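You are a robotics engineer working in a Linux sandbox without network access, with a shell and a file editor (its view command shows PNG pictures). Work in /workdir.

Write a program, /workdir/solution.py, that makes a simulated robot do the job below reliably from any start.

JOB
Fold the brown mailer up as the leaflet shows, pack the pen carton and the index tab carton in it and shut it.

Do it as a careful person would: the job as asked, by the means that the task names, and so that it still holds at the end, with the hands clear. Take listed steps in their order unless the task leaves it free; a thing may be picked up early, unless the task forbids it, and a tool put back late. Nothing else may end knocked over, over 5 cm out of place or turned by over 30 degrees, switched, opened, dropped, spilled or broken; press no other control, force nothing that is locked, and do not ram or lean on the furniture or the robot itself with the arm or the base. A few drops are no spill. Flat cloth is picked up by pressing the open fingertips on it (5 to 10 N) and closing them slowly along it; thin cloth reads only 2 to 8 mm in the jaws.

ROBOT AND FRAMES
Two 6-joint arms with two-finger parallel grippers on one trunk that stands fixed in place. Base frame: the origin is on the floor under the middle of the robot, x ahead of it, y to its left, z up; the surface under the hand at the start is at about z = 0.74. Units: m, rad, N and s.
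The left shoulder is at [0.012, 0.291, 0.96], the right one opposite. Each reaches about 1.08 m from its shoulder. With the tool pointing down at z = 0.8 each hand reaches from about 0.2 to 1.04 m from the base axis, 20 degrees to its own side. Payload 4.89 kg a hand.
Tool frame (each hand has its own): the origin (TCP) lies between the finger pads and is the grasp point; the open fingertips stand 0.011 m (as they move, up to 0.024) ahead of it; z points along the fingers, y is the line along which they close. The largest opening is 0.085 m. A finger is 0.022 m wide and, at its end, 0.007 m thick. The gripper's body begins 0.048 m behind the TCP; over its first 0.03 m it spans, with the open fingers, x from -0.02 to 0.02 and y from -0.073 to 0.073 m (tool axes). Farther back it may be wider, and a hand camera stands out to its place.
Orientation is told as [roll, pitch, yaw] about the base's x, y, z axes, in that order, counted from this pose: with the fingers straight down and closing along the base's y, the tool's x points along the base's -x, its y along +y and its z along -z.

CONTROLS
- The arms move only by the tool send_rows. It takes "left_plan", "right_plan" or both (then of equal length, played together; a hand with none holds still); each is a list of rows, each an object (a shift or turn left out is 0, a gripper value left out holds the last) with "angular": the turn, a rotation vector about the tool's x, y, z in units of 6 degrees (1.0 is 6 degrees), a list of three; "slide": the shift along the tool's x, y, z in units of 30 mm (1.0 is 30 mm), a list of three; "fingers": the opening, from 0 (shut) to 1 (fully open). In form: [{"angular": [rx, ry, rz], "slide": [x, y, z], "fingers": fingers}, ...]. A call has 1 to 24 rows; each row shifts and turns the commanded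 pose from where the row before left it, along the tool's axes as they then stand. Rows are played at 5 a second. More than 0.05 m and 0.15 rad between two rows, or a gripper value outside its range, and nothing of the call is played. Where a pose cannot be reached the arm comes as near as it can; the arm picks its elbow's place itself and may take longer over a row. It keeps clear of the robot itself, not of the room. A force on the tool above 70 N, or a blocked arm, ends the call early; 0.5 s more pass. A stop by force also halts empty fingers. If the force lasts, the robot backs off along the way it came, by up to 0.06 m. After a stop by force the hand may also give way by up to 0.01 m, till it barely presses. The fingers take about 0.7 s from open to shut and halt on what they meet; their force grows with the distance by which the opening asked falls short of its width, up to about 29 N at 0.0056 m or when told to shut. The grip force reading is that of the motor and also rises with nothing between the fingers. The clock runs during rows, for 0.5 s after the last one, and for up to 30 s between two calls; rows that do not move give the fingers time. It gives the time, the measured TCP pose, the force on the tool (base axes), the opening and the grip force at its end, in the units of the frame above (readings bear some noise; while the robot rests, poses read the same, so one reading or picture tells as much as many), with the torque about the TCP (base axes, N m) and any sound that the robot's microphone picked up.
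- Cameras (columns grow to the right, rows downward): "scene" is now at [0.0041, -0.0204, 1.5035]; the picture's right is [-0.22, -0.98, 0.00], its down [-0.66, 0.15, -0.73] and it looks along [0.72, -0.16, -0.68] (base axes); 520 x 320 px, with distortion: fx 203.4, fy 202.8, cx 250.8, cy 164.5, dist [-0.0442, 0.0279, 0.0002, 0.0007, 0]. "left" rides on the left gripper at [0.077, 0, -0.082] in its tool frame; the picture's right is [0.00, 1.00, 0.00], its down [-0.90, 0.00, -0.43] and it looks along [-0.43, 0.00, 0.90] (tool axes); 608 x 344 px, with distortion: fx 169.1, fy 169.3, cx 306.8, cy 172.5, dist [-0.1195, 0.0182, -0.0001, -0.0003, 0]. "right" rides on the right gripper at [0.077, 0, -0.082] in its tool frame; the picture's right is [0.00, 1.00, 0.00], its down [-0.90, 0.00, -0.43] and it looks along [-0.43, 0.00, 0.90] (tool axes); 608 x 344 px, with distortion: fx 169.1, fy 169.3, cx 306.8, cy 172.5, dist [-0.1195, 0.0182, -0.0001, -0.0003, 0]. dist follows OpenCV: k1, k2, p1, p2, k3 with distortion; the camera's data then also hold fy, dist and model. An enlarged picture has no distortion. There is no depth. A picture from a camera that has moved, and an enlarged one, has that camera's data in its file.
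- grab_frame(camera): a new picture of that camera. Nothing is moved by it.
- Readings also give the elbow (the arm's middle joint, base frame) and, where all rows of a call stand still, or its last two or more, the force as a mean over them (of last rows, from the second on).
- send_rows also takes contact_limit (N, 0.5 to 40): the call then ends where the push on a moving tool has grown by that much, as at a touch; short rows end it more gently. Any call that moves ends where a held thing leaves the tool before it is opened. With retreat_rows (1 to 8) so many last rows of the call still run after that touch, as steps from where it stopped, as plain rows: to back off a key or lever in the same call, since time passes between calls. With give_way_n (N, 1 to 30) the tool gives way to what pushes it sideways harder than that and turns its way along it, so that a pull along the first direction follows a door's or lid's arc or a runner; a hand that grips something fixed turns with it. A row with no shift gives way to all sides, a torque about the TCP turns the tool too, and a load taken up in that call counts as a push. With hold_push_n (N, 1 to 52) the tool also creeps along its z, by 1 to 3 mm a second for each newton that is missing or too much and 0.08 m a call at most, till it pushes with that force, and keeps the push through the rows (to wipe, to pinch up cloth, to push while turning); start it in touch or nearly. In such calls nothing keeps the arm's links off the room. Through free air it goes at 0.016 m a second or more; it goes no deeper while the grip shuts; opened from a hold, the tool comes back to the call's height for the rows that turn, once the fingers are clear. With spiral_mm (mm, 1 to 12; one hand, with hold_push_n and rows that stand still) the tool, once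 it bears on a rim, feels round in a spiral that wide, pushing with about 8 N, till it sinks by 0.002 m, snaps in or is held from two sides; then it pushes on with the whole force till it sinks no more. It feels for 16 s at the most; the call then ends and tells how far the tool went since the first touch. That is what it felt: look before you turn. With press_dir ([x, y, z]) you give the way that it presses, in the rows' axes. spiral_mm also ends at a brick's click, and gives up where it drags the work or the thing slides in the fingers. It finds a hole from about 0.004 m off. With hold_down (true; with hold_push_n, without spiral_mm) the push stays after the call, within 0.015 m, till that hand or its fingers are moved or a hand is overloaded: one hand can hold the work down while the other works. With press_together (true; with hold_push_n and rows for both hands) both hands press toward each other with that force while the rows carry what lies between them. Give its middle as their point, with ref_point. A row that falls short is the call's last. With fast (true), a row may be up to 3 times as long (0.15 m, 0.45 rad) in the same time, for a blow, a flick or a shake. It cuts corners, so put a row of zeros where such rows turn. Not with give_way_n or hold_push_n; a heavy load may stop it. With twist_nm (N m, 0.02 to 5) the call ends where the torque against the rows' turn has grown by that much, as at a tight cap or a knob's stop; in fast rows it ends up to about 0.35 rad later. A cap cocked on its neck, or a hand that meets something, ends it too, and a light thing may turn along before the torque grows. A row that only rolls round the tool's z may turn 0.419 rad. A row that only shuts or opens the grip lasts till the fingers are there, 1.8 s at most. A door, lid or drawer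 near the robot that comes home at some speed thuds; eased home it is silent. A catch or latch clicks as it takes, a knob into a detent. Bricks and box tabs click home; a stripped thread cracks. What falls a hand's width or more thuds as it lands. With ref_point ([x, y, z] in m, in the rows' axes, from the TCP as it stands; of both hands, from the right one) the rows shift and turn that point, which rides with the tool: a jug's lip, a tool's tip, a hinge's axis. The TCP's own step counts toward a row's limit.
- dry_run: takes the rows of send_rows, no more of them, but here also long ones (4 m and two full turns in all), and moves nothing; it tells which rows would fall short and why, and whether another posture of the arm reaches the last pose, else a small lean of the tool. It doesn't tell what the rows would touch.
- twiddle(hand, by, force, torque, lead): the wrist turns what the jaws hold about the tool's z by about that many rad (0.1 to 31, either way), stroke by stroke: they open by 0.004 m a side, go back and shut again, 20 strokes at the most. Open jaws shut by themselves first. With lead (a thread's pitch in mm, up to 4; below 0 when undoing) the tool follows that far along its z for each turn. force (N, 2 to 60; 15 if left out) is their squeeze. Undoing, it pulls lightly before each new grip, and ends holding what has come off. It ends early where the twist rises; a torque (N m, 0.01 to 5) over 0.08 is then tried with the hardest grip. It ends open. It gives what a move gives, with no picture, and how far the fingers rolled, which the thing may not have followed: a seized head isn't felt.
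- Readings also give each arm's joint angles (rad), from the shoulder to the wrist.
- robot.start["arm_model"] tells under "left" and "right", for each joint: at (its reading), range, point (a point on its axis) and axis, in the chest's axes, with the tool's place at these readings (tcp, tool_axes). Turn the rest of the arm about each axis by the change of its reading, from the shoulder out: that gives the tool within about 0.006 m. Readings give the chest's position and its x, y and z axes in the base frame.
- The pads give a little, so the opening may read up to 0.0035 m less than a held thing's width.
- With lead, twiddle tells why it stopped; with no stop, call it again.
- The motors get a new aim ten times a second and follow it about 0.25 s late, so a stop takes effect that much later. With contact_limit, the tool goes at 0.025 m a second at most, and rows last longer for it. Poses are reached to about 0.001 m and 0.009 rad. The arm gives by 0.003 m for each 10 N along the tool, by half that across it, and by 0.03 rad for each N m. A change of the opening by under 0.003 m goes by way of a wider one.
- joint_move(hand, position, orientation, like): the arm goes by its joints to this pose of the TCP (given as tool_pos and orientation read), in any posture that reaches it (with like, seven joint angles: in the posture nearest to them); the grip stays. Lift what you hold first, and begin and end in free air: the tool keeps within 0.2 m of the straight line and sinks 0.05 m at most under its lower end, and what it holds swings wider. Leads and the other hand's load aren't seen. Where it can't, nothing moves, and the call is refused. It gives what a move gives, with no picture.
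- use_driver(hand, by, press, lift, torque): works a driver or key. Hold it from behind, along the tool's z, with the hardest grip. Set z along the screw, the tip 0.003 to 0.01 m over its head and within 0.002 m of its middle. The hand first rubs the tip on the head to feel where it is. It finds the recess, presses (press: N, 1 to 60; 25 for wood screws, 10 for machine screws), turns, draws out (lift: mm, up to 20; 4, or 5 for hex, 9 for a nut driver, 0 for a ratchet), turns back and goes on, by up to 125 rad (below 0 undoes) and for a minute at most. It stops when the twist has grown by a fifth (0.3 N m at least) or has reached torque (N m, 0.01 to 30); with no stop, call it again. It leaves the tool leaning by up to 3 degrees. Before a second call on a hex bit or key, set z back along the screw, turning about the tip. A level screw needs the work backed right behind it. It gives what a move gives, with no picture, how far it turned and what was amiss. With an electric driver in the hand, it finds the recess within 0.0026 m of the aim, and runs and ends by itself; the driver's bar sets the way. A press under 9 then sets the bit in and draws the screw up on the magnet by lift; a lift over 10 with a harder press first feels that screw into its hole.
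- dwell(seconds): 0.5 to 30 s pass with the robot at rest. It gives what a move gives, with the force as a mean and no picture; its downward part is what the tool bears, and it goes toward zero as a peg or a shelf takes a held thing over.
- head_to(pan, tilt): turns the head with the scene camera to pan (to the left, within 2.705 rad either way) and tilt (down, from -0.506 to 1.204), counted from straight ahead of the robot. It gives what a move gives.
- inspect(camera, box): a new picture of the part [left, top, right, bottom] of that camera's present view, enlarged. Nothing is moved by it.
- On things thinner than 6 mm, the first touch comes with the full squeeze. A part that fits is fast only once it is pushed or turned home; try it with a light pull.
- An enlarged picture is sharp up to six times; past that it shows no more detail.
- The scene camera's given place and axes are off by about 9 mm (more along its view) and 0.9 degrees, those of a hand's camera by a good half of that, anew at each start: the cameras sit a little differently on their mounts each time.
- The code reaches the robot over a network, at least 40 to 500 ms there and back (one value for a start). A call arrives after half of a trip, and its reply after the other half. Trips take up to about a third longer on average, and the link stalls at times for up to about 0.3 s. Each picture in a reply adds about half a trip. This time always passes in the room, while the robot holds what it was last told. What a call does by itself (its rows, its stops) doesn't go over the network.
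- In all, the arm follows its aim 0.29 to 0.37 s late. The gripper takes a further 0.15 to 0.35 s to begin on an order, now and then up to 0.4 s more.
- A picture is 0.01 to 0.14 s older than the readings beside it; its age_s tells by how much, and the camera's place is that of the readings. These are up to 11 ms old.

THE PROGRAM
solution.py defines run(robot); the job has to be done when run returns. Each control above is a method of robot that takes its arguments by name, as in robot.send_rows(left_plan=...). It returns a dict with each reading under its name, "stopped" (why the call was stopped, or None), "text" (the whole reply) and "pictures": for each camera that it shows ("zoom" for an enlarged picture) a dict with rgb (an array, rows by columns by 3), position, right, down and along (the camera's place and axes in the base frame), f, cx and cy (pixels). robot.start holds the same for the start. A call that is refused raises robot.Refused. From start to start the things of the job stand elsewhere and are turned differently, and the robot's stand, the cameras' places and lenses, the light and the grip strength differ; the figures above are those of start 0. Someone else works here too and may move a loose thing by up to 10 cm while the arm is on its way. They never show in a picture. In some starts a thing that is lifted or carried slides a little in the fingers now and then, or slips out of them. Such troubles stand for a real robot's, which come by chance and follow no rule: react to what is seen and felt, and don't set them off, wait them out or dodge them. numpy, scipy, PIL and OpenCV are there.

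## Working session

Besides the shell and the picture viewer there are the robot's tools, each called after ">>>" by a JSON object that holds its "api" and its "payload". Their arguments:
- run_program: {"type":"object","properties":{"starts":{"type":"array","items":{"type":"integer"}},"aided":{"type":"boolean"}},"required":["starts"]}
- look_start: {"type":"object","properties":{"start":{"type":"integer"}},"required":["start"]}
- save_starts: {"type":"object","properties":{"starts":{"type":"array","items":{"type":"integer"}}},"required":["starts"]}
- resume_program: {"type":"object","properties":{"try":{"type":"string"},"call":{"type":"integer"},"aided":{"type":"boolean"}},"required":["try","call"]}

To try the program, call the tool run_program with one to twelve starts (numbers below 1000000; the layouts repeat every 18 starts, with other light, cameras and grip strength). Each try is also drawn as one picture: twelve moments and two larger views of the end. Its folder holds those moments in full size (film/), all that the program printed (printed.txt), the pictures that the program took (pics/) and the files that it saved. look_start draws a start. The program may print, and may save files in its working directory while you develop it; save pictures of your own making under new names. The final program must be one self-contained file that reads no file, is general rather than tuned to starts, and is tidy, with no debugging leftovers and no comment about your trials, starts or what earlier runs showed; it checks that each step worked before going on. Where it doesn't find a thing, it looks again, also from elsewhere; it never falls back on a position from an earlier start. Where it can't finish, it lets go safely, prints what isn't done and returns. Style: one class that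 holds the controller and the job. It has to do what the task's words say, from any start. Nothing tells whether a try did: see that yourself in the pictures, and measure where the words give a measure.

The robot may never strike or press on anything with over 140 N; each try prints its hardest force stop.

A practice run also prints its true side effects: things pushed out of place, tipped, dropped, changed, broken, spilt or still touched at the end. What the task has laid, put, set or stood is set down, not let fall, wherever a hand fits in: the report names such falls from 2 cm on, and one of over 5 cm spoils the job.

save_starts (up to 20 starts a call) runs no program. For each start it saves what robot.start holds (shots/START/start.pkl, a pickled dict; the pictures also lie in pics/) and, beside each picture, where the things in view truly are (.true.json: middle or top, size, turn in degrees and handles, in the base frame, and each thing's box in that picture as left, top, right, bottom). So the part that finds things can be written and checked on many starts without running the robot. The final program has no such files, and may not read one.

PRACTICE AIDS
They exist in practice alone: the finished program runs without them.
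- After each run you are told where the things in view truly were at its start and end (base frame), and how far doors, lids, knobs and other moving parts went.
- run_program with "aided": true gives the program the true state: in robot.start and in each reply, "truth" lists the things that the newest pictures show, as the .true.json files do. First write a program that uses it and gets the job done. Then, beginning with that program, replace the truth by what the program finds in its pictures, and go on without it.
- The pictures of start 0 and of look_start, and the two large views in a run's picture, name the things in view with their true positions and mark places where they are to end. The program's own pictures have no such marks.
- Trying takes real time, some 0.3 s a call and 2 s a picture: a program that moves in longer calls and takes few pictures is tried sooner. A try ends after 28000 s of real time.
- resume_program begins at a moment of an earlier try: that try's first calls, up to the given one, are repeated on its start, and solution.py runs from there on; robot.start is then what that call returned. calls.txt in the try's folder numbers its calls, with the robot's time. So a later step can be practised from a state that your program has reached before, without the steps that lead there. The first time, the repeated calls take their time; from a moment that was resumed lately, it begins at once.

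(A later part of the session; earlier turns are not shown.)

```bash
cd /workdir; cat src/c_motion.py; cat src/z_dev.py; cat my/build.py
```

```text
# ---------------------------------------------------------------------------- the job

class MailerJob:
    """The controller of both arms, and the steps of the job."""

    def __init__(self, robot):
        self.robot = robot
        self.reply = robot.start
        self.aim = {side: self.measured(side) for side in NAME}
        self.working = RIGHT
        self.clicks = 0
        self.overview = view_of("scene", robot.start["pictures"]["scene"])
        self.card_tint = dict.fromkeys(MOUNT_DOUBT, 0)
        self.mounts = {}
        self.last_views = []
        self.state = {}
        self.edge = self.right_end = None
        self.clutter = None

    # ------------------------------------------------------------------------ moving

    def measured(self, side):
        name = NAME[side]
        axes = Rotation.from_euler("xyz", self.reply[name + "_orientation"]).as_matrix()
        return Pose(1000 * np.array(self.reply[name + "_tool_pos"]), axes @ FINGERS_DOWN,
                    1000 * self.reply[name + "_gripper_width"])

    def force(self, side):
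        return np.linalg.norm(self.reply[NAME[side] + "_force"])

    def rebase(self, side):
        """Count further steps from where the hand really is."""
        self.aim[side] = self.measured(side)._replace(gap=self.aim[side].gap)

    def rows_along(self, side, waypoints):
        rows, here = [], self.aim[side]
        for goal in waypoints:
            first, last = lean_and_roll(here.axes), lean_and_roll(goal.axes)
            way = [leaned_and_rolled(parts) for parts in np.linspace(first, last, 9)]
            turn = 8 * max(map(angle_between, way, way[1:]))
            count = int(max(np.linalg.norm(goal.tcp - here.tcp) / goal.step, turn / 8.2)) + 1
            rows += [Pose(here.tcp + share * (goal.tcp - here.tcp),
                          leaned_and_rolled(first + share * (last - first)), goal.gap)
                     for share in np.arange(1, count + 1) / count]
            here = goal
        return rows

    def send(self, rows, **limit):
        plans = {}
        for side, poses in rows.items():
            plan = plans[NAME[side] + "_plan"] = []
            for pose in poses:
                last = self.aim[side]
                turn = Rotation.from_matrix(last.axes.T @ pose.axes).as_rotvec(degrees=True)
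                plan.append({"slide": (last.axes.T @ (pose.tcp - last.tcp) / 30).round(6).tolist(),
                             "angular": (turn / 6).round(6).tolist(),
                             "fingers": float(np.clip(pose.gap / FULL_GAP, 0, 1))})
                self.aim[side], self.working = pose, side
        self.note(self.robot.send_rows(**plans, **limit))

    def note(self, reply):
        self.reply = reply
        for line in reply["text"].splitlines():
            if line.startswith("heard"):
                self.clicks += line.count("click")

    def move_both(self, ways, wary=False, **limit):
        """Lead the hands through their waypoints.

        A wary move ends at any stop, as at a touch or a lost load, and returns False.
        Others go on after a stop that only says that a flap has sprung out of the jaws.
        """
        stops = 0
        while ways:
            rows = {side: self.rows_along(side, way) for side, way in ways.items()}
            count = max(map(len, rows.values()))
            rows = {side: way + way[-1:] * (count - len(way)) for side, way in rows.items()}
            done = min(count, MOST_ROWS)
            self.send({side: way[:done] for side, way in rows.items()}, **limit)
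            stop = self.reply["stopped"]
            if stop:
                # A stop relaxes both arms, so a hand that holds something down presses anew.
                for side in NAME:
                    rows.setdefault(side, [self.aim[side]] * count)
                    self.rebase(side)
                if wary:
                    return False
                stops += 1
                self.check("left the tool" in stop and stops < 5, stop)
                row = re.search(r"row (\d+)", stop)
                done = max(int(row.group(1)) - 2, 0) if row else done - 1
            for side in rows:
                short = np.linalg.norm(self.measured(side).tcp - self.aim[side].tcp)
                if short > 8 + 0.8 * self.force(side):
                    self.rebase(side)
                    self.check(short < 50, f"the {NAME[side]} arm doesn't reach")
            ways = {side: way[done:] for side, way in rows.items() if done < count}
        return True

    def move(self, side, *waypoints, **how):
        return self.move_both({side: waypoints}, **how)

    def grip(self, side, gap):
        """Open or shut the jaws; returns the gap that they reach."""
        self.move(side, self.aim[side]._replace(gap=gap))
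        return self.measured(side).gap

    def drawn_back(self, side, distance):
        return shifted(self.aim[side], -distance * self.aim[side].axes[:, 2])

    def over(self, side, pose, height):
        """Waypoints to a pose that cross the table with the TCP at a height, or higher."""
        ends = [self.aim[side], pose]
        return [shifted(end, UP * max(0, TABLE + height - end.tcp[2])) for end in ends] + [pose]

    def wait(self, seconds):
        self.note(self.robot.dwell(seconds=seconds))

    def settle(self):
        """Let the arms come to rest, and take up the errors of those that bear on nothing."""
        self.wait(0.5)
        for side in NAME:
            if self.force(side) < 2.5:
                self.rebase(side)

    def check(self, condition, otherwise):
        if not condition:
            raise RuntimeError(otherwise)

    def insist(self, otherwise, attempt, *arguments):
        """Make an attempt till it tells that it has worked, or give up."""
        self.check(any(attempt(*arguments) for _ in range(ATTEMPTS)), otherwise)

    def give_up(self):
        """Let go, first with the working hand, so that no fold springs back while nothing is held."""
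        for side in (self.working, -self.working):
            with suppress(RuntimeError, self.robot.Refused):
                self.rebase(side)
                here = self.measured(side)
                if here.gap > self.aim[side].gap + 35:
                    down = shifted(self.aim[side], (TABLE - here.tcp[2]) * UP)
                    self.move(side, *slowly(10, down), wary=True, contact_limit=5)
                if here.gap > 1.5:
                    self.grip(side, min(here.gap + 20, FULL_GAP))
                self.move(side, *slowly(10, self.drawn_back(side, 100)), wary=True)

    # ------------------------------------------------------------------------ looking

    def views(self, middle, radius):
        """Pictures from both hands, and from the head an enlarged one round a point."""
        self.settle()
        half = radius * self.overview.focal / np.linalg.norm(middle - self.overview.place)
        half[1] *= 0.62
        size = np.array(self.overview.tint.shape[1::-1])
        centre = np.clip(project(self.overview, middle), half, size - half)
        box = [int(value) for value in (*(centre - half), *(centre + half))]
        pictures = {name: self.robot.grab_frame(camera=name)["pictures"][name]
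                    for name in NAME.values()}
        pictures["scene"] = self.robot.inspect(camera="scene", box=box)["pictures"]["zoom"]
        self.last_views = [self.corrected(view_of(*item)) for item in pictures.items()]
        return self.last_views

    def corrected(self, view):
        tint = view.tint - np.float32(self.card_tint[view.camera])
        return remounted(view, self.mounts)._replace(tint=tint)

    def look_round(self, sides):
        """Views of the work area, from one outlook of the hands after another."""
        for outlook in OUTLOOKS:
            self.move_both({side: self.over(side, outlook[side], 260) for side in sides})
            yield self.views(WORK_AREA, 520)

    def survey(self):
        """Find the flat mailer, calibrate the cameras on it, and map the table."""
        for _ in range(3):
            self.card_tint, self.mounts = dict.fromkeys(MOUNT_DOUBT, 0), {}
            views = sum(self.look_round(NAME), [])
            if self.calibrate(views):
                break
        else:
            raise RuntimeError("the flat mailer isn't to be seen")
        views = [self.corrected(view) for view in views]
        self.edge = np.median([front_edge(view) for view in views if view.camera == "right"])
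        bare = np.sum([bare_table(view) for view in views], axis=0) >= 2
        bare[MAP_X < self.edge + 10] = True
        for carton in CARTON_SIZE:
            self.state[carton] = ANYWHERE
            if not self.recognise(carton, views[:3], span=400):
                self.search(carton)
        for thing, state in self.state.items():
            bare |= footprint(thing, state, 25)
        self.clutter = cv2.morphologyEx(np.uint8(~bare), cv2.MORPH_OPEN, np.ones((3, 3))) > 0
        strip = self.clutter[abs(MAP_X - self.edge - 230) < 200].mean(axis=0) > 0.3
        self.right_end = MAP_Y[strip & (MAP_Y < self.state[MAILER]["y"])].max(initial=MAP_Y[0])

    def calibrate(self, views):
        above = next(view for view in views if view.camera == "right")
        tints = tint_at(above, WORK_AREA + grid(np.arange(-120, 240, 10), np.arange(-210, 440, 10)))
        table = np.median(tints[tints[:, 0] < np.median(tints[:, 0])], axis=0)
        above = above._replace(tint=above.tint - np.float32(table + CARD_OVER_TABLE))
        state = scan(MAILER, ANYWHERE, [above], 330, np.arange(-180, 180, 8))
        state = fit(MAILER, state, [above], PLACE_DOUBT).state
        origin, axes = frames(MAILER, state)["base"]
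        card = origin + grid(np.arange(-60, 61, 10), np.arange(-80, 240, 10)) @ axes.T
        doubt = dict(PLACE_DOUBT)
        for camera, errors in MOUNT_DOUBT.items():
            tints = [tint_at(view, card) for view in views if view.camera == camera]
            self.card_tint[camera] = np.median(np.vstack(tints), axis=0)
            doubt |= {(camera, i): error for i, error in enumerate(errors)}
        result = fit(MAILER, state, [self.corrected(view) for view in views], doubt)
        self.mounts = dict(result.state)
        self.state[MAILER] = {name: self.mounts.pop(name) for name in PLACE_DOUBT}
        return len(result.matched) > 0.5 * len(result.expected)

    def recognise(self, thing, views, folds=None, span=130):
        """Update a thing's place, and those of its folds that are in doubt, if views show it."""
        guess, doubt = self.state[thing], PLACE_DOUBT | (folds or {})
        others = [guess | {name: guess[name] + way * off}
                  for name, off in (folds or {}).items() for way in (-1.2, 1.2) if off >= 10]
        best = max((fit(thing, state, views, doubt) for state in [guess, *others]),
                   key=lambda result: len(result.matched))
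        if span and len(best.matched) < 0.7 * len(best.expected):
            turns = np.arange(-48, 49, 8) if thing == MAILER else np.arange(-90, 90, 15)
            other = fit(thing, scan(thing, guess, views, span, turns), views, doubt)
            if len(other.matched) > 1.1 * len(best.matched):
                best = other
        seen = len(best.matched) >= max(15, 0.3 * len(best.expected))
        if seen:
            self.state[thing] = best.state
        return seen

    def look(self, thing, folds=None, span=130):
        views = self.views(self.middle(thing) + 50 * UP, 380 if thing == MAILER else 240)
        return self.recognise(thing, views, folds, span)

    def looks_rather(self, folds):
        """Whether the last views suit the mailer better with these folds than as it is thought to be."""
        other, expected = (len(fit(MAILER, self.state[MAILER] | change, self.last_views,
                                   dict.fromkeys(folds, 4)).matched) for change in (folds, {}))
        return other > expected + 3

    def search(self, thing, folds=None):
        found = any(self.recognise(thing, views, folds, 400) for views in self.look_round([RIGHT]))
        self.check(found, f"the {thing} isn't to be seen")

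    def locate(self, thing, folds=None):
        """Look for a thing that no hand holds; returns how far from its last place it is."""
        before = self.middle(thing)
        if not self.look(thing, folds):
            self.search(thing, folds)
        return np.linalg.norm(self.middle(thing) - before)

    def middle(self, thing):
        return frames(thing, self.state[thing])["base"][0]



# DEV ------------------------------------------------------------------------------------
import builtins, pickle, base64, zlib, sys, traceback, time
_log = open('log.txt', 'w')
def log(*a): builtins.print(*a, file=_log, flush=True)
TN = {'front': 'front wall', 'back': 'back wall', 'lid': 'lid', 'tuck': 'tuck flap'}
for _s in NAME:
    for _k, _n in (('front ear',) * 2, ('back ear',) * 2, ('wing', 'lid wing'), ('outer', 'outer wall'), ('top', 'wall top'), ('inner', 'inner wall')):
        TN[_s, _k] = NAME[_s] + ' ' + _n
class Spy:
    def __init__(s, r):
        s.r = r; s.n = CALL0; s.Refused = r.Refused; s.T = {}; s.now = {}; s.start = dict(r.start); s.note(r.start)
        if 'scene' not in s.start.get('pictures', {}): s.start['pictures'] = s.grab_frame(camera='scene')['pictures']
    def note(s, r):
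        for t in r.get('truth', []): s.T[t['name']] = s.now[t['name']] = t
        return r
    def __getattr__(s, k):
        def f(**kw):
            s.n += 1
            if k == 'send_rows': s.now = {}
            return s.note(getattr(s.r, k)(**kw))
        return f
def where():
    fs = [f for f in traceback.extract_stack()[:-2] if f.name not in ('move', 'move_both', 'grip', 'look', 'locate', 'recognise', 'send', 'f', '<genexpr>', 'insist')]
    return '%s:%d' % (fs[-1].name, fs[-1].lineno)
_fit = fit; FITS = []
def fit(*a):
    r = _fit(*a); FITS.append(r); return r
class Dev(MailerJob):
    shown = {}
    def true_state(s, thing):
        N = s.robot.now
        if thing != MAILER:
            t = N.get(thing)
            return t and {'x': t['centre'][0] * 1e3, 'y': t['centre'][1] * 1e3, 'z': t['centre'][2] * 1e3 - 749, 'yaw': t['yaw'], 'tilt': t['tilt']}
        m = N.get('brown mailer')
        if not m: return None
        A = [0j]; B = [complex(*m['centre'][:2])]
        for k, p in (('back wall', 53.9j), ('front wall', -53.9j), ('left outer wall', -93.1), ('right outer wall', 93.1)):
            if 'brown mailer ' + k in N: A.append(p); B.append(complex(*N['brown mailer ' + k]['pivot'][:2]))
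        A = np.array(A); B = np.array(B) * 1e3
        yaw = np.angle(((B - B.mean()) * (A - A.mean()).conj()).sum() + 3500 * np.exp(1j * np.radians(m['yaw'])))
        o = B.mean() - np.exp(1j * yaw) * A.mean()
        return {'x': o.real, 'y': o.imag, 'yaw': np.degrees(yaw), 'tilt': m['tilt']} | {k: s.robot.T['brown mailer ' + n]['now'] for k, n in TN.items() if 'brown mailer ' + n in s.robot.T}
    def changes(s):
        o = []
        for k, t in s.robot.T.items():
            if 'now' in t and k.startswith('brown') and abs(t['now'] - s.shown.get(k, 0)) > 1.5:
                s.shown[k] = t['now']; o.append(''.join(w[0] for w in k.split()[2:]) + '=%.0f' % t['now'])
        m = s.true_state(MAILER)
        for c in CARTON_SIZE:
            t = s.true_state(c)
            if t and m:
                p = np.array([t['x'] - m['x'], t['y'] - m['y'], 0]) @ turned(UP * m['yaw']); ins = abs(p[0]) < 90 and abs(p[1]) < 55
                p = np.array([p[0], p[1], wrap(t['yaw'] - m['yaw'], 180)] if ins else [t['x'], t['y'], t['yaw']])
                if t['z'] < 25 and abs(p - s.shown.get(c, 999)).max() > 2.5: s.shown[c] = p; o.append('%s%s(%.0f,%.0f,%.0f)' % (c[:3].upper(), 'in' if ins else '', *p))
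        return ' '.join(o)
    def send(s, rows, **k):
        super().send(rows, **k); n = s.robot.n; w = where(); o = []
        for h in NAME:
            if h in rows or s.force(h) > 4:
                o.append('%s%s F%.0f w%.0f' % (NAME[h][0].upper(), ' e' + ','.join('%.0f' % v for v in e) if np.linalg.norm(e := s.measured(h).tcp - s.aim[h].tcp) > 2.5 else '', s.force(h), s.measured(h).gap))
        if w.split(':')[0] in SNAP:
            for c in SNAP[w.split(':')[0]]:
                if c == 'zoom':
                    u = project(s.overview, s.middle(MAILER) + 60 * UP); s.robot.inspect(camera='scene', box=[int(v) for v in (u[0] - 50, u[1] - 31, u[0] + 50, u[1] + 31)])
                else: s.robot.grab_frame(camera=NAME[list(rows)[0] * c] if c in NAME else c)
        log('[%d %.0fs]' % (n, s.reply['time_s']), w, *o, s.changes(), *[l[:200] for l in s.reply['text'].split('\n') if 'joints allow' not in l and not l.startswith(('left_', 'right_', 'time_s', 'chest', 'head '))], (s.reply['stopped'] or '')[:70])
    def recognise(s, thing, views, folds=None, span=130):
        FITS.clear(); g = s.state[thing]; ok = super().recognise(thing, views, folds, span)
        pickle.dump(dict(thing=thing, guess=g, folds=folds, span=span, truth=s.true_state(thing), mounts=s.mounts, tint=s.card_tint, where=where(), n=s.robot.n, state=s.state), open('look%03d.pkl' % s.robot.n, 'wb'))
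        s.report(thing, folds, ok); return ok
    def report(s, thing, folds=None, ok=True):
        st = s.state[thing]; t = s.true_state(thing)
        log('  SEE[%d]' % s.robot.n, where(), thing[:3], 'ok' if ok else 'NO', *['%d/%d' % (len(f.matched), len(f.expected)) for f in FITS], '(%.0f,%.0f,%.0f)' % (st['x'], st['y'], st['yaw']),
            'err %.1f %.1f %.1f' % (st['x'] - t['x'], st['y'] - t['y'], wrap(st['yaw'] - t['yaw'], 360 if thing == MAILER else 180)) + (' tilt%d' % t['tilt'] if t['tilt'] else '') if t else '',
            *['%s=%.0f%s' % (k if isinstance(k, str) else k[1], st.get(k, 0), '(%.0f)' % t[k] if t and k in t else '') for k in folds or ()], '|', s.changes())
    KEEP = ('aim', 'card_tint', 'mounts', 'state', 'edge', 'clutter', 'right_end')
    def mark(s, name):
        d = {k: getattr(s, k) for k in s.KEEP}; d['aim'] = {h: tuple(p) for h, p in s.aim.items()}; d['n'] = s.robot.n
        pickle.dump(d, open('mark_%s.pkl' % name, 'wb')); log('MARK', name, 'call', s.robot.n, 'real %.0f' % (time.time() - T0))
    def steps(s):
        S = super().steps(); names = [f.__name__ for _, f in S]
        if RESUME:
            d = pickle.loads(zlib.decompress(base64.b64decode(RESUME[1])))
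            for k in s.KEEP: setattr(s, k, d[k])
            s.aim = {h: Pose(*p) for h, p in s.aim.items()}
        def w(f):
            def g():
                s.mark(f.__name__)
                try: f()
                except Exception: log(traceback.format_exc()[-(150 if 'RuntimeError' in traceback.format_exc() else 700):]); s.views(s.middle(MAILER) + 50 * UP, 300); log(s.changes()); raise
                if f.__name__ == 'survey': s.report(MAILER); log('edge', s.edge)
                if f.__name__ == LAST: s.mark((names + ['end'])[names.index(LAST) + 1])
            return g
        return [(n, w(f)) for n, f in S[names.index(RESUME[0]) if RESUME else 0:names.index(LAST) + 1 if LAST else None]]
def run(robot):
    global T0; T0 = time.time()
    Dev(Spy(robot)).run(); log('END real %.0f' % (time.time() - T0))
"""build.py [final] [last=step] [from=rundir:step] [snap=fn:cam,cam;fn:...]"""
import sys,glob,base64,zlib,pickle
A=dict(a.split('=',1) if '=' in a else (a,1) for a in sys.argv[1:])
s=''.join(open(f).read() for f in sorted(glob.glob('/workdir/src/[a-y]_*.py')))
if 'final' not in A:
    res=None; n=0
    if 'from' in A:
        d,st=A['from'].split(':'); raw=open(glob.glob(f'/workdir/runs/{d}*/mark_{st}.pkl')[0] if '_' not in d else f'/workdir/runs/{d}/mark_{st}.pkl','rb').read(); n=pickle.loads(raw)['n']; res=(st,base64.b64encode(zlib.compress(raw)).decode()); print('resume at call',n)
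    snap={p.split(':')[0]:[{'own':1,'other':-1}.get(c,c) for c in p.split(':')[1].split(',')] for p in A.get('snap','').split(';') if p}
    s+='\nRESUME=%r\nCALL0=%d\nLAST=%r\nSNAP=%r\n'%(res,n,A.get('last'),snap)+open('/workdir/src/z_dev.py').read()
    if 'extra' in A: s+=open(A['extra']).read()
open('/workdir/solution.py','w').write(s)
```

```bash
cd /workdir; sed -n 1,380p src/d_job.py
```

```text
    # ------------------------------------------------------------------------ making room

    def room(self, *things):
        """The distance of each cell of the map from the clutter and from these things."""
        taken = [footprint(thing, self.state[thing]) for thing in things]
        return distances_to(np.any([self.clutter, *taken], axis=0))

    def station(self, step):
        inset, leeway, reach, yaw = STATIONS[step]
        x = self.edge + inset
        least_y = shoulder(LEFT)[1] - np.sqrt(reach ** 2 - (x - shoulder(LEFT)[0]) ** 2)
        return {"x": x, "y": max(self.right_end + leeway, least_y), "yaw": yaw}

    def next_shove(self, state):
        """The states through which to bring the flat mailer nearer to the table's edge.

        Also gives the fingertip's poses if that is a push on its rim, which turns it.
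        """
        goal = self.station("pinching")
        turn = wrap(goal["yaw"] - state["yaw"])
        shift = np.array([goal["x"] - state["x"], goal["y"] - state["y"], 0])
        if abs(turn) > 14:
            shift, push = self.best_push(state, turn, balance_point(goal) + [40, 0, 0])
            if not shift.any():
                return push
        elif abs(shift[0]) < 13 and -60 < shift[1] < 20:
            return [], None
        shift = shift * min(1, 120 / np.linalg.norm(shift))
        return [moved(state, share * shift) for share in np.linspace(0, 1, 5)], None

    def best_push(self, state, turn, target):
        """A push that turns the mailer safely, and the shift that the mailer needs before it."""
        room, choices = self.room(PENS, TABS), []
        places = table_grid(self.edge + np.array([110, 150, 190]), self.right_end + np.array([260, 320, 380]))
        for shift in [np.zeros(3), *(places.reshape(-1, 3) - balance_point(state))]:
            spare = 15 + 12 * shift.any()
            for contact, most in product(PUSH_SPOTS, (60, 30)):
                states, fingers = turning_push(moved(state, shift), contact, np.clip(turn, -most, most))
                tips = np.array([pose.tcp for pose in fingers])
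                leeway = min(*[reach_to_spare(RIGHT, shifted(pose, 60 * UP)) for pose in fingers[::2]],
                             tips[:, 0].min() - self.edge, on_map(room, tips).min() - 25,
                             *[balance_point(step)[0] - self.edge - 60 for step in states[2::2]])
                brushing = max(0, 10 - on_map(room, rims(MAILER, states[-1])[0]).min())
                cost = (50 * max(0, spare - leeway) + 25 * brushing - 4 * min(abs(turn), most)
                        + 80 * shift.any() + np.linalg.norm(shift) / 2
                        + np.linalg.norm(balance_point(states[-1]) - target))
                choices.append((cost, shift, (states, fingers)))
        return min(choices, key=lambda choice: choice[0])[1:]

    def clear_the_way(self):
        """Put the cartons aside where the mailer will pass over their places."""
        way = [self.state[MAILER]]
        while len(way) < 80 and (states := self.next_shove(way[-1])[0]):
            way += states
        way += [self.station(RIGHT) | {"yaw": yaw} for yaw in (-106, -95, -84)]
        swept = distances_to(np.any([footprint(MAILER, state) for state in way], axis=0)) < 12
        for carton in CARTON_SIZE:
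            if np.any(swept & footprint(carton, self.state[carton])):
                self.insist(f"the {carton} is still in the way", self.park, carton, swept)

    def free_spot(self, carton, taken, turns):
        """The nearest place for a carton that is clear of taken cells and handy to reach."""
        other = TABS if carton == PENS else PENS
        taken = taken | footprint(other, self.state[other], 12) | (MAP_X < self.edge + 15)[:, None]
        spots = table_grid(MAP_X[::2], MAP_Y[MAP_Y > self.right_end + 490][::2]).reshape(-1, 3)
        cramped = np.maximum(0, 115 - on_map(self.room(), spots))
        far = np.maximum(0, np.linalg.norm((spots - shoulder(RIGHT))[:, :2], axis=1) - HANDY_REACH)
        cost = np.linalg.norm(spots - self.middle(carton), axis=1) + cramped ** 2 + far ** 2
        choices = []
        for turn in turns:
            yaw = self.state[carton]["yaw"] + turn
            rim = spots[:, None] + rims(carton, {"x": 0, "y": 0, "yaw": yaw})[0]
            near = np.maximum(0, 12 - on_map(distances_to(taken), rim)).sum(axis=1)
            best = np.argmin(cost + 5 * near)
            choices.append((cost[best] + 5 * near[best] + abs(turn) / 3, *spots[best, :2], yaw))
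        return dict(zip(("x", "y", "yaw"), min(choices)[1:]))

    def bring_to_edge(self):
        """Slide the flat mailer till its front wall overhangs, where a hand can pinch it."""
        for _ in range(20):
            self.locate(MAILER)
            states, fingers = self.next_shove(self.state[MAILER])
            if not states:
                return
            if fingers:
                self.move(RIGHT, *self.over(RIGHT, shifted(fingers[0], 12 * UP), 85),
                          *slowly(6, *fingers[:2]), *slowly(14, *fingers[2:]),
                          shifted(fingers[-1], 60 * UP))
                self.state[MAILER] = states[-1]
            else:
                self.drag(MAILER, balance_point(states[0]) + CARD * UP, states[-1])
        raise RuntimeError("the mailer won't slide to the table's edge")

    def drag(self, thing, spot, goal):
        """Draw a thing toward a goal with a fingertip pressed on a spot; it slips a little."""
        shift = np.array([goal["x"], goal["y"], 0]) - self.middle(thing) * [1, 1, 0]
        heading = heading_of(spot - shoulder(RIGHT))
        for lean in (0, 12, 24, 36):
            start = tips_at(spot, leaning(heading, lean, heading), edge=np.sign(lean))
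            if reach_to_spare(RIGHT, shifted(start, 50 * UP)) > 15:
                break
        end = shifted(start, 1.2 * shift - 2.5 * UP)
        self.move(RIGHT, *self.over(RIGHT, shifted(start, 10 * UP), 85),
                  *slowly(5, shifted(start, -2.5 * UP)), *slowly(12, end), shifted(end, 60 * UP))
        self.state[thing] = moved(self.state[thing], 0.9 * shift)

    # ------------------------------------------------------------------------ the cartons

    def grasp_of(self, carton, across):
        """The best grasp of a carton's width, or `across` its length, and its leeway."""
        state, room = self.state[carton], self.room(*[MAILER] * ("back" in self.state[MAILER]))
        width = CARTON_SIZE[carton][not across]
        choices = []
        for roll in wrap(state["yaw"] + 90 * across + np.array([0, 180])):
            pose = tips_at(np.array([state["x"], state["y"], TABLE + GRASP_HEIGHT]),
                           leaning(0, 0, roll), width)._replace(gap=min(FULL_GAP, width + 18))
            body = pose.tcp + np.array([[0, 50, 0], [0, -50, 0], [75, 0, 0]]) @ pose.axes.T
            leeway = min(on_map(room, body).min() - 30, 155 - abs(roll), 25 - abs(roll - 25) / 20,
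                         reach_to_spare(RIGHT, shifted(pose, 80 * UP)) - 10)
            choices.append((pose, leeway))
        return max(choices, key=lambda choice: choice[1])

    def pick(self, carton, across):
        """Take a carton from the table in the right hand, without lifting it yet."""
        for _ in range(10):
            grasp, leeway = self.grasp_of(carton, across)
            if leeway < 0:
                self.locate(carton)
                goal = self.free_spot(carton, footprint(MAILER, self.state[MAILER]), [0])
                self.drag(carton, self.middle(carton) + UP * CARTON_HEIGHT / 2, goal)
                self.locate(carton)
                continue
            self.move(RIGHT, *self.over(RIGHT, shifted(grasp, 45 * UP), 90))
            if self.locate(carton) > 12:
                continue
            grasp, _ = self.grasp_of(carton, across)
            self.move(RIGHT, shifted(grasp, 18 * UP))
            if self.move(RIGHT, *slowly(5, grasp), wary=True, contact_limit=8):
                if abs(self.grip(RIGHT, 0) - CARTON_SIZE[carton][not across]) < 5:
                    return
                self.grip(RIGHT, grasp.gap)
            self.move(RIGHT, shifted(grasp, 45 * UP))
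            self.locate(carton)
        raise RuntimeError(f"the {carton} can't be picked up")

    def park(self, carton, taken):
        self.pick(carton, across=False)
        held, goal = self.aim[RIGHT], self.free_spot(carton, taken, range(-90, 90, 30))
        roll = lean_and_roll(held.axes)[2] + goal["yaw"] - self.state[carton]["yaw"]
        down = Pose(np.array([goal["x"], goal["y"], held.tcp[2] + 0.5]),
                    leaning(0, 0, 25 + wrap(roll - 25, 180)), 0)
        way = self.over(RIGHT, shifted(down, 10 * UP), held.tcp[2] - TABLE + 30)
        if self.move(RIGHT, *slowly(30, *way), wary=True):
            self.move(RIGHT, *slowly(4, down), wary=True, contact_limit=5)
            self.state[carton] = goal
        self.grip(RIGHT, CARTON_SIZE[carton][1] + 18)
        self.move(RIGHT, self.drawn_back(RIGHT, 60))
        self.locate(carton)
        return np.linalg.norm((self.middle(carton) - down.tcp)[:2]) < 20

    def in_tray(self, carton):
        """A carton's middle in the mailer's frame."""
        return (self.middle(carton) - self.spot(0, 0, 0)) @ turned(UP * self.state[MAILER]["yaw"])

    def slot(self, carton, back=0):
        """The pose in which the right hand lets a carton go in the tray."""
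        if carton == TABS:
            y = (self.in_tray(PENS)[1] - CARTON_SIZE[PENS][1] / 2 - INSIDE[1]) / 2
            pose = self.tips((0, y, CARD + GRASP_HEIGHT), -UP, FRONT, CARTON_SIZE[TABS][0], back=back)
        else:
            # Only when leaning forward does the gripper fit between the front wall and the lid.
            pose = self.tips((0, 16, 21), (0, sin(14), -cos(14)), (1, 0, 0), CARTON_SIZE[PENS][1],
                             back=back)
        return pose._replace(gap=0)

    def in_hand(self, carton):
        """The state of a carton that lies in the right hand as it was gripped for packing."""
        pose, across = self.measured(RIGHT), carton == TABS
        ahead = tips_ahead(CARTON_SIZE[carton][not across]) + GRASP_HEIGHT - CARTON_HEIGHT / 2
        x, y, z = pose.tcp + ahead * pose.axes[:, 2]
        axes = Rotation.from_matrix(pose.axes @ FINGERS_DOWN @ turned(UP * 90 * across))
        return dict(zip(("roll", "pitch", "yaw"), axes.as_euler("xyz", degrees=True)),
                    x=x, y=y, z=z - TABLE - CARTON_HEIGHT / 2)

    def lower(self, carton):
        """See how far a carton has slid in the jaws and lower it; False if it catches on a rim."""
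        self.look(MAILER, LID_DOUBT)
        self.state[carton] = self.in_hand(carton)
        gripped, down = self.middle(carton), self.slot(carton)
        self.recognise(carton, self.last_views, {"z": 3, "roll": 4, "pitch": 4}, span=0)
        down = shifted(down, down.axes[:, 0] * (down.axes[:, 0] @ (gripped - self.middle(carton))))
        above = shifted(down, -LIFT * down.axes[:, 2])
        self.move(RIGHT, above, *slowly(8, down), wary=True, contact_limit=6)
        here = self.measured(RIGHT)
        if here.tcp[2] > down.tcp[2] + 8:
            return here.gap < 30 or not self.move(RIGHT, above, wary=True)
        if carton == TABS:
            # Against the pen carton, it leaves room for the tuck flap behind the front wall.
            snug = shifted(self.aim[RIGHT], self.direction(0, 7, 1))
            self.move(RIGHT, *slowly(3, snug), wary=True)
        return True

    def pack(self, carton):
        """Lay the pen carton along the back wall, or the index tab carton in front of it."""
        across = carton == TABS
        beside = shifted(self.slot(carton, LIFT), self.direction(-240, 0, 0))
        outlook = beside._replace(gap=FULL_GAP, axes=leaning(0, 0, 0))
        self.move(RIGHT, *self.over(RIGHT, outlook, 120))
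        self.locate(carton)
        self.pick(carton, across)
        way = self.drawn_back(RIGHT, 35), beside, self.slot(carton, LIFT)
        if self.move(RIGHT, *slowly(30, *way), wary=True):
            self.insist(f"the {carton} won't go in", self.lower, carton)
        self.state[carton] = self.in_hand(carton) | {"z": CARD / 2, "roll": 0, "pitch": 0}
        self.grip(RIGHT, CARTON_SIZE[carton][not across] + 5)
        self.move(RIGHT, *slowly(15, self.drawn_back(RIGHT, 90)))
        self.locate(MAILER, LID_DOUBT)
        self.locate(carton)
        return all(abs(self.in_tray(carton)[:2]) + np.divide(CARTON_SIZE[carton], 2) < INSIDE + 4)

    def push_pens_back(self):
        def finger(y, z):
            return self.tips((0, y, z), -UP, FRONT, edge=-1)

        start = max(self.in_tray(PENS)[1] - 34, -26)
        self.move(RIGHT, finger(start, 90), *slowly(25, finger(start, 9)),
                  *slowly(5, finger(8, 9)), finger(-3, 9), finger(-20, 100))
        x, y, _ = self.spot(self.in_tray(PENS)[0], 29, 0)
        self.state[PENS] |= {"x": x, "y": y, "z": CARD}
        self.locate(MAILER, LID_DOUBT)
        return self.recognise(PENS, self.last_views) and self.in_tray(PENS)[1] > 24

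    # ------------------------------------------------------------------------ poses at the mailer

    def direction(self, *local):
        return turned(UP * self.state[MAILER]["yaw"]) @ local

    def spot(self, *local):
        return self.middle(MAILER) - UP * CARD / 2 + self.direction(*local)

    def tips(self, point, along, camera, gap=0, **which):
        """A pose given in the mailer's frame: see `tips_at` and `tool_axes`."""
        axes = tool_axes(self.direction(*along), self.direction(*camera))
        return tips_at(self.spot(*point), axes, gap, **which)

    def tips_on(self, name, point, along, camera, gap=0, folds=None, **which):
        """A pose given in a panel's frame, as it would lie with some other folds."""
        origin, axes = frames(MAILER, self.state[MAILER] | (folds or {}))[name]
        return tips_at(origin + axes @ point, axes @ tool_axes(along, camera), gap, **which)

    def from_side(self, side, x, y, z, tilt=45, lean=0, gap=0, **which):
        """A pose of a hand that tilts in from its side and leans back from the front."""
        along = (-side * sin(tilt) * cos(lean), sin(lean), -cos(tilt) * cos(lean))
        return self.tips((side * x, y, z), along, FRONT, gap, **which)

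    def watching(self, side):
        return self.from_side(side, 200, 0, 130)

    def carry(self, side, goal):
        """Slide the mailer over the table with the hand that holds it."""
        held, start = self.aim[side], self.spot(0, 0, 0)
        shift = np.array([goal["x"], goal["y"], TABLE]) - start
        turn = wrap(goal["yaw"] - self.state[MAILER]["yaw"])
        count = int(max(abs(turn) / 6, np.linalg.norm(shift) / 20)) + 1
        way = []
        for share in np.arange(1, count + 1) / count:
            swing = turned(UP * turn * share)
            way.append(Pose(start + share * shift + swing @ (held.tcp - start), swing @ held.axes, 0))
        self.move(side, *way)
        self.state[MAILER] |= goal

    # ------------------------------------------------------------------------ front and back wall

    def pinch(self, fold=0, gap=0, back=0):
        """The pose of the left hand that has the front wall, at a fold, between its jaws."""
        return self.tips_on("front", (-40, -26, 0), (sin(36), cos(36), 0), (1, 0, 0), gap,
                            {"front": fold}, back=back)

    def before_front_wall(self, rise=0):
        return shifted(self.pinch(gap=36, back=75), rise * UP)

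    def take_front_wall(self):
        folds = LID_DOUBT if "back" in self.state[MAILER] else None
        self.move(LEFT, self.before_front_wall())
        if self.locate(MAILER, folds) > 15:
            self.move(LEFT, shifted(self.aim[LEFT], [-30, 50, 200]), ASIDE)
            self.bring_to_edge()
            self.get_ready_to_pinch()
            return False
        self.move(LEFT, *slowly(20, self.pinch(gap=36, back=1)))
        self.move(LEFT, self.pinch(gap=36))
        if 1.5 < self.grip(LEFT, 0) < 5:
            self.move(LEFT, self.pinch())
            return True
        self.grip(LEFT, 36)
        return False

    def get_ready_to_pinch(self):
        self.move_both({LEFT: [shifted(self.before_front_wall(), [-30, 50, 200])],
                        RIGHT: self.over(RIGHT, self.watching(RIGHT), 100)})

    def lid_finger(self, x, y, z, tilt=56, lean=0, roll=0.2):
        along = (-sin(tilt), -cos(tilt) * sin(lean), -cos(tilt) * cos(lean))
        return self.tips((x, y, z), along, (-1, roll, 0), edge=1)

    def behind_back_wall(self, folds, style=None):
        """The right finger lifts the tuck flap first, then slides down behind the back wall."""
        poses = []
        for fold in folds:
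            x, out, off, *posture = (np.interp(style or fold, *table) for table in [
                ([70, 110], [60, 30]), ([10, 50, 70, 110], [194, 184, 184, 50]),
                ([0, 60, 70], [11, 10, 8]), ([50, 80, 110], [56, 30, 20]),
                ([50, 80, 110, 135], [0, 30, 15, 0]), ([20, 50], [0.2, 0])])
            poses.append(self.lid_finger(x, 54 + out * cos(fold) + off * sin(fold),
                                         1.5 + out * sin(fold) - off * cos(fold), *posture))
        return slowly(25, *poses)

    def break_back_crease(self):
        """Lift the base while the back wall is held flat, so that this crease gives and no other."""
        def on_back_wall(z):
            return self.lid_finger(30, 74, z, tilt=20, lean=10, roll=0)

        def lifted(fold):
            hinge, swing = self.spot(0, 53.9, CARD / 2), turned(self.direction(-fold, 0, 0))
            return Pose(hinge + swing @ (held.tcp - hinge), swing @ held.axes, 0)

        held = self.aim[LEFT]
        self.move(RIGHT, *self.over(RIGHT, on_back_wall(25), 90), *slowly(5, on_back_wall(4)))
        self.move(LEFT, *map(lifted, (8, 16, 24, 32, 40, 48)))
        self.move(LEFT, *map(lifted, (40, 32, 24)))
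        self.move_both({LEFT: [lifted(fold) for fold in (18, 12, 6, 0)],
                        RIGHT: [on_back_wall(z) for z in (12, 30, 70, 110)]})

    def slip_finger_under_lid(self):
        """Tip the mailer by its front wall till the right finger fits under the tuck flap."""
        self.move(RIGHT, self.lid_finger(130, 200, 140))
        self.state[MAILER] |= {"back": 18, "lid": 0, "roll": 0}
        self.check(self.look(MAILER, {"back": 10, "roll": 2}, span=0), "the mailer isn't to be seen")
        slope = self.state[MAILER]["back"] + self.state[MAILER].pop("roll")
        under = self.behind_back_wall([max(slope - 1, 10)])[0]
        beside = shifted(under, self.direction(45, 0, 0))
        if slope < 11:
            self.move(LEFT, shifted(self.pinch(slope - 11), 2 * (11 - slope) * UP))
        self.move(RIGHT, shifted(beside, 60 * UP), beside, under)
        self.move(LEFT, self.pinch())
        self.grip(LEFT, 36)
        self.move(LEFT, self.before_front_wall())
        return slope

    def raise_back_wall(self):
        """Card springs back by some 60 degrees, so the wall is pressed far past the upright."""
        def holder(y, z):
            return self.tips((-10, y, z), (0, sin(76), -cos(76)), FRONT, 44, edge=1)

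        self.get_ready_to_pinch()
        self.insist("the front wall can't be pinched", self.take_front_wall)
        self.carry(LEFT, self.station(RIGHT))
        self.look(MAILER)
        self.break_back_crease()
        slope = self.slip_finger_under_lid()
        self.move(LEFT, self.before_front_wall(50), holder(-100, 40), holder(-17, 12),
                  *slowly(4, holder(-17, -7)))
        self.check(self.force(LEFT) > 6, "the left hand doesn't bear on the base")
        self.move(RIGHT, *self.behind_back_wall(np.linspace(slope + 6, 132, 20)))
        self.move(RIGHT, *self.behind_back_wall(range(135, 154, 3)))
        self.wait(15)
        way = self.behind_back_wall((145, 135, 125)) + self.behind_back_wall((115, 105, 97), 110)
        self.move(RIGHT, *way, shifted(way[-1], self.direction(0, 45, 5)),
                  shifted(way[-1], self.direction(140, 60, 40)))
        self.move_both({LEFT: [holder(-17, 15), holder(-150, 45), self.before_front_wall(45)],
                        RIGHT: [self.from_side(RIGHT, 190, 90, 70, 52)]})
        self.state[MAILER] |= {"back": 86, "lid": 0}
        self.locate(MAILER, {"back": 12, "lid": 5})
        self.check(not self.looks_rather({"back": 0, "lid": 0}), "the back wall doesn't stand")

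    def raise_front_wall(self):
        """Crease the front wall, as far as the lid leaves room, and keep holding it upright."""
        self.insist("the front wall can't be pinched", self.take_front_wall)
        self.move(LEFT, *[self.pinch(fold) for fold in range(8, 105, 8)])
        self.wait(8)
```

```bash
cd /workdir; sed -n 381,670p src/d_job.py
```

```text
        self.move(LEFT, self.pinch(96), self.pinch(89))
        self.state[MAILER]["front"] = 88
        self.check(self.measured(LEFT).gap > 1.5, "the front wall has slipped from the jaws")
        self.look(MAILER, LID_DOUBT | {"front": 3}, span=0)

    # ------------------------------------------------------------------------ the side walls

    def fold_ear(self, side, wall):
        back = wall == "back"
        lean, way = self.state[MAILER][wall], 1 if back else -1

        def finger(fold, off=0):
            radius = np.interp(fold, [-30, 0, 60], [44, 38, 30])
            off += 1.5 + 4.6 * sin(fold) + 11 * abs(cos(fold))
            inward = radius * sin(fold) - off * cos(fold)
            return self.from_side(side, 90 + radius * cos(fold) + off * sin(fold),
                                  way * (53.9 + 17 * cos(lean) - inward * sin(lean)),
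                                  1.5 + 17 * sin(lean) + inward * cos(lean),
                                  52, np.clip(fold / 15, 0, 8) * back)

        self.move(side, shifted(finger(-30, 6), self.direction(side * 40, 10, 10)), finger(-30, 6),
                  *map(finger, np.linspace(-15, 168 if back else 158, 14)))
        self.wait(4 if back else 2)
        self.move(side, *map(finger, (135, 115, 95, 75)), self.from_side(side, 170, way * 15, 30, 52))
        self.state[MAILER][side, wall + " ear"] = 88

    def right_back_wall(self):
        """Nudge the back wall upright; when it leans, its ear stands too high for the side wall."""
        way = [self.from_side(RIGHT, x, y, 32, tilt=55, lean=-8)
               for x, y in [(185, 95), (72, 92), (72, 80), (72, 65), (72, 92), (185, 95)]]
        self.move(RIGHT, *way[:3], *slowly(5, way[3]), *way[4:], self.from_side(RIGHT, 200, -15, 40))
        self.state[MAILER]["back"] = 88

    def roll_side_wall(self, side):
        """Raise the side flap and roll it over the ears, with its two halves between the jaws."""
        def inner_pad(x, z, tilt, y=0, lean=10, gap=44):
            return self.from_side(side, x, y, z, tilt, lean, gap, pad=side)

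        def under(x, z):
            return self.tips((side * x, -25, z), (-side * sin(52), 0, -cos(52)), UP, edge=1)

        def rising(fold):
            return inner_pad(93 + 112 * cos(fold) + 9 * sin(fold),
                             1.5 + 112 * sin(fold) - 9 * cos(fold),
                             np.interp(fold, [20, 90], [54, 35]), np.interp(fold, [30, 70], [-25, 0]),
                             gap=np.interp(fold, [30, 60], [0, 44]))

        def tipping(fold):
            radius = np.interp(fold, [0, 90], [48, 31])
            return inner_pad(91 - radius * sin(fold) + 8 * cos(fold),
                             64 + radius * cos(fold) + 1.5 * sin(fold),
                             np.interp(fold, [0, 90], [35, 25]))

        self.move(side, under(236, 30), under(236, -6), *slowly(15, under(210, -6), under(203, 15)))
        self.move(side, *[rising(fold) for fold in range(30, 91, 10)])
        self.move(side, *slowly(10, *[tipping(fold) for fold in range(15, 91, 15)]))
        self.move(side, *slowly(7, inner_pad(58, 55, 20), inner_pad(57, 45, 15), inner_pad(56, 35, 8),
                                inner_pad(56, 26, 4), inner_pad(67.5, 28, 0, 28, 40)))

    def clamp(self, side, z, gap):
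        """The pose of a hand astride a side wall."""
        return self.from_side(side, WALL_X, 28, z, 0, 40, gap)

    def press_side_wall_home(self, side):
        """Squeeze the double wall and bear on its top till both its tabs click into the base."""
        self.clicks = 0
        self.move(side, *[self.clamp(side, 22, 9)] * 5)
        self.move(side, *slowly(2, self.clamp(side, 15, 9)))
        self.grip(side, 0)
        for z in (9, 3, *range(-1, -40, -3)):
            if self.clicks < 2 and self.force(side) < 57:
                self.move(side, *slowly(2, self.clamp(side, z, 0)))
        if self.clicks < 2:
            self.wait(5)
        top = self.measured(side).tcp[2] - self.aim[side].tcp[2]
        self.move(side, *slowly(6, shifted(self.aim[side], (top + 0.5) * UP)))
        return self.clicks >= 2

    def fold_side(self, side):
        for wall in ("back", "front"):
            self.fold_ear(side, wall)
        if side == RIGHT:
            self.right_back_wall()
        self.look(MAILER, LID_DOUBT | {(side, "back ear"): 8, (side, "front ear"): 8}, span=0)
        self.roll_side_wall(side)
        self.check(self.press_side_wall_home(side), f"the {NAME[side]} wall hasn't clicked home")
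        self.state[MAILER] |= locked_side(side)

    def let_go(self, side):
        """Open a hand that holds a wall and take it to where it watches from its side."""
        self.grip(side, 34)
        self.move(side, self.drawn_back(side, 80), self.watching(side))

    def fold_sides(self):
        """Each side is turned to the table's edge, so that a finger gets under its flap."""
        self.fold_side(RIGHT)
        self.let_go(LEFT)
        self.carry(RIGHT, self.station(LEFT))
        self.look(MAILER, LID_DOUBT | {"front": 3})
        self.fold_side(LEFT)
        self.let_go(LEFT)
        self.carry(RIGHT, self.station("packing"))
        self.grip(RIGHT, 34)
        self.move(RIGHT, self.drawn_back(RIGHT, 80))

    def pack_cartons(self):
        self.move_both({LEFT: [ASIDE], RIGHT: [self.tips((0, -30, 110), -UP, FRONT, FULL_GAP)]})
        self.locate(MAILER, LID_DOUBT)
        self.insist(f"the {PENS} isn't in the mailer", self.pack, PENS)
        self.insist(f"the {PENS} doesn't lie against the back wall", self.push_pens_back)
        self.insist(f"the {TABS} isn't in the mailer", self.pack, TABS)

    # ------------------------------------------------------------------------ the lid

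    def at_lid(self, side, out, ahead, gap):
        """A pose with the front pad `ahead` of the lid, and `out` beyond a wing's hinge."""
        return self.tips_on("lid", (side * (82.5 + out), 68, ahead - gap / 2),
                            (-side * sin(50), -cos(50), 0), FRONT, gap, edge=-1)

    def on_wing(self, side, fold, gap=0, back=0, radius=28):
        """The pose of a hand that has a wing, at a fold, between its jaws."""
        return self.tips_on((side, "wing"), (side * radius, 58, 0), (-side * cos(35), -sin(35), 0),
                            FRONT, gap, {(side, "wing"): fold}, back=back)

    def pinch_wing(self, side):
        self.move(side, self.on_wing(side, 0, 36, 70))
        self.look(MAILER, LID_DOUBT, span=0)
        self.move(side, self.on_wing(side, 0, 36, 45), *slowly(20, self.on_wing(side, 0, 36)))
        if 1.5 < self.grip(side, 0) < 5:
            return True
        self.grip(side, 36)
        return False

    def crease_wing(self, side):
        """Swing a wing forward and squeeze it flat on the lid; the hand then holds the lid."""
        self.insist(f"the {NAME[side]} wing can't be pinched", self.pinch_wing, side)
        self.move(side, *[self.on_wing(side, fold) for fold in range(8, 97, 8)])
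        self.move(side, *[self.on_wing(side, fold) for fold in range(88, 39, -8)])
        self.grip(side, 24)
        self.move(side, self.on_wing(side, 40, 24, 50), self.at_lid(side, 80, 14, 44))
        self.move(side, self.at_lid(side, 40, 14, 44),
                  *slowly(8, *[self.at_lid(side, *place, 44) for place in ((26, 14), (12, 29), (-20, 29))]))
        for out, ahead, gap in (-28, 22, 30), (-34, 12, 14), (-36, 1.5, 0):
            self.move(side, *slowly(4, self.at_lid(side, out, ahead, gap)) * 3)
        self.check(5 < self.measured(side).gap < 11, f"the {NAME[side]} wing isn't folded")
        self.state[MAILER][side, "wing"] = 172

    def release_wing(self, side):
        self.move(side, *slowly(3, self.at_lid(side, -30, 38, 56)) * 2)
        self.move(side, *slowly(15, self.at_lid(side, 30, 38, 56)), self.at_lid(side, 60, 38, 56))
        self.state[MAILER][side, "wing"] = 98

    def square_wing(self, side):
        """Set a wing upright on the lid, so that it passes between the wall and the cartons."""
        def astride(back):
            return self.on_wing(side, 89.5, 44, back, radius=38)

        self.move(side, shifted(astride(70), self.direction(side * 70, 0, 0)), astride(50),
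                  *slowly(15, astride(0)))
        self.grip(side, 5)
        self.grip(side, 44)
        self.move(side, astride(70))
        self.state[MAILER][side, "wing"] = 91
        self.look(MAILER, LID_DOUBT | {"tuck": 10, (side, "wing"): 8}, span=0)
        return 85 < self.state[MAILER][side, "wing"] < 98

    def crease_tuck(self):
        """Fold the tuck flap no farther than it must go, for its spring holds the lid shut."""
        def finger(out, ahead, x=45):
            return self.tips_on("lid", (-x, 104.7 + out, ahead), (sin(48), -cos(48), 0), FRONT, edge=1)

        self.move(LEFT, finger(50, -30, 140), finger(36, -30),
                  *slowly(15, *[finger(*sweep(fold, 40)) for fold in range(0, 111, 11)]))
        self.move(LEFT, *[finger(*sweep(fold, 40)) for fold in (85, 60, 35)], finger(75, 10),
                  finger(75, 60, 160))
        self.state[MAILER]["tuck"] = 52

    def hold_down(self):
        def on_wall(z):
            return self.tips((-89, -10, WALL_HEIGHT + z), (sin(15), 0, -cos(15)), (-1, 0, 0), 50,
                             edge=-1)

        self.move(LEFT, shifted(on_wall(50), self.direction(-40, -60, 0)), on_wall(8),
                  *slowly(4, on_wall(-5.5)))
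        self.check(self.force(LEFT) > 7, "the left hand doesn't bear on the wall")

    def take_side_wall(self, side):
        def above():
            return shifted(self.clamp(side, 95, 34), self.direction(0, -50, 0))

        self.move(side, above())
        self.locate(MAILER, LID_DOUBT)
        self.move(side, above())
        if self.move(side, *slowly(10, self.clamp(side, 36, 34)), wary=True, contact_limit=8):
            if 7 < self.grip(side, 0) < 12:
                return True
        self.grip(side, 34)
        return False

    def fold_lid(self):
        self.insist("the right wall can't be gripped", self.take_side_wall, RIGHT)
        self.carry(RIGHT, self.station("closing"))
        self.move(LEFT, self.watching(LEFT))
        self.insist("the left wall can't be gripped", self.take_side_wall, LEFT)
        self.let_go(RIGHT)
        self.crease_wing(RIGHT)
        self.let_go(LEFT)
        self.crease_wing(LEFT)
        self.release_wing(LEFT)
        self.crease_tuck()
        self.insist("the left wing isn't square", self.square_wing, LEFT)
        self.check(not self.looks_rather({"tuck": 0}), "the tuck flap isn't folded")
        self.hold_down()
        self.release_wing(RIGHT)
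        self.look(MAILER, LID_DOUBT | {"tuck": 5, (RIGHT, "wing"): 8}, span=0)
        self.insist("the right wing isn't square", self.square_wing, RIGHT)

    def lead_lid_down(self):
        """Lead the lid with its corner between the jaws, so that the front one bends the tuck in."""
        back = self.state[MAILER]["back"]
        resting = back + self.state[MAILER]["lid"]

        def lean_at(slope):
            return min(10, slope - 100)

        def on_lid(slope, out, off=0, gap=60):
            wall, lean = np.interp(slope, [resting, 150], [back, 88]), lean_at(slope)
            along = np.array([-sin(42), sin(lean) * cos(42), -cos(lean) * cos(42)])
            closing = np.array([0, cos(lean), sin(lean)])
            point = np.array([0, 53.9 + 60.8 * cos(wall) + out * cos(slope) + (1.5 + off) * sin(slope),
                              1.5 + 60.8 * sin(wall) + out * sin(slope) - (1.5 + off) * cos(slope)])
            return self.tips(point - closing * gap / 2, along, np.cross(closing, along), gap, edge=-1)

        def on_corner(slope, gap=38):
            tuck = np.interp(slope, [110, 150, 160], [111, 115, 108])
            short = gap * sin(slope + tuck - lean_at(slope)) / -sin(tuck)
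            return on_lid(slope, 104.7 + 1.5 * sin(tuck / 2) / cos(tuck / 2) - short, gap=gap)

        arc = [shifted(on_corner(resting - 3), self.direction(*by)) for by in [
            (150, 0, 70), (0, 25, 65), (0, 22, 33), (0, 11, 28), (0, 3, 19), (0, 0, 10), (0, 0, 0)]]
        self.move(RIGHT, shifted(self.aim[RIGHT], self.direction(70, 0, 0)), *arc[:3])
        self.move(RIGHT, *slowly(8, *arc[3:]))
        self.move(RIGHT, *slowly(10, *map(on_corner, np.linspace(resting, 160, 11))))
        self.move(RIGHT, *slowly(6, *[on_lid(slope, 75) for slope in (164, 168, 172, 176, 180, 186)]))
        self.wait(10)
        self.move(RIGHT, *slowly(4, on_lid(175, 75)), on_lid(175, 75, 60), self.watching(RIGHT))

    def shut_lid(self):
        self.lead_lid_down()
        self.move(LEFT, self.drawn_back(LEFT, 60), self.watching(LEFT))
        self.state[MAILER] |= {"back": 90, "lid": 90, "tuck": 90}
        self.wait(5)
        self.locate(MAILER, {"back": 3, "lid": 10, "tuck": 5})
        self.check(self.state[MAILER]["lid"] + self.state[MAILER]["back"] > 175, "the lid doesn't stay down")

    # ------------------------------------------------------------------------ the whole job

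    def make_room(self):
        self.move(LEFT, ASIDE)
        self.clear_the_way()
        self.bring_to_edge()

    def steps(self):
        return [("finding the things", self.survey),
                ("bringing the mailer to the table's edge", self.make_room),
                ("folding the back wall", self.raise_back_wall),
                ("folding the front wall", self.raise_front_wall),
                ("folding the side walls", self.fold_sides),
                ("packing the cartons", self.pack_cartons),
                ("folding the lid's flaps", self.fold_lid),
                ("shutting the lid", self.shut_lid)]

    def run(self):
        steps = self.steps()
        try:
            while steps:
                steps[0][1]()
                steps.pop(0)
        except (RuntimeError, self.robot.Refused) as trouble:
            self.give_up()
            print(f"Stopped: {trouble}. Not done: {', '.join(name for name, _ in steps)}.")


def run(robot):
    MailerJob(robot).run()
```

```bash
cd /workdir; python my/build.py final; wc solution.py; python -c "import solution"
```

```text
 1415  7842 68427 solution.py
```

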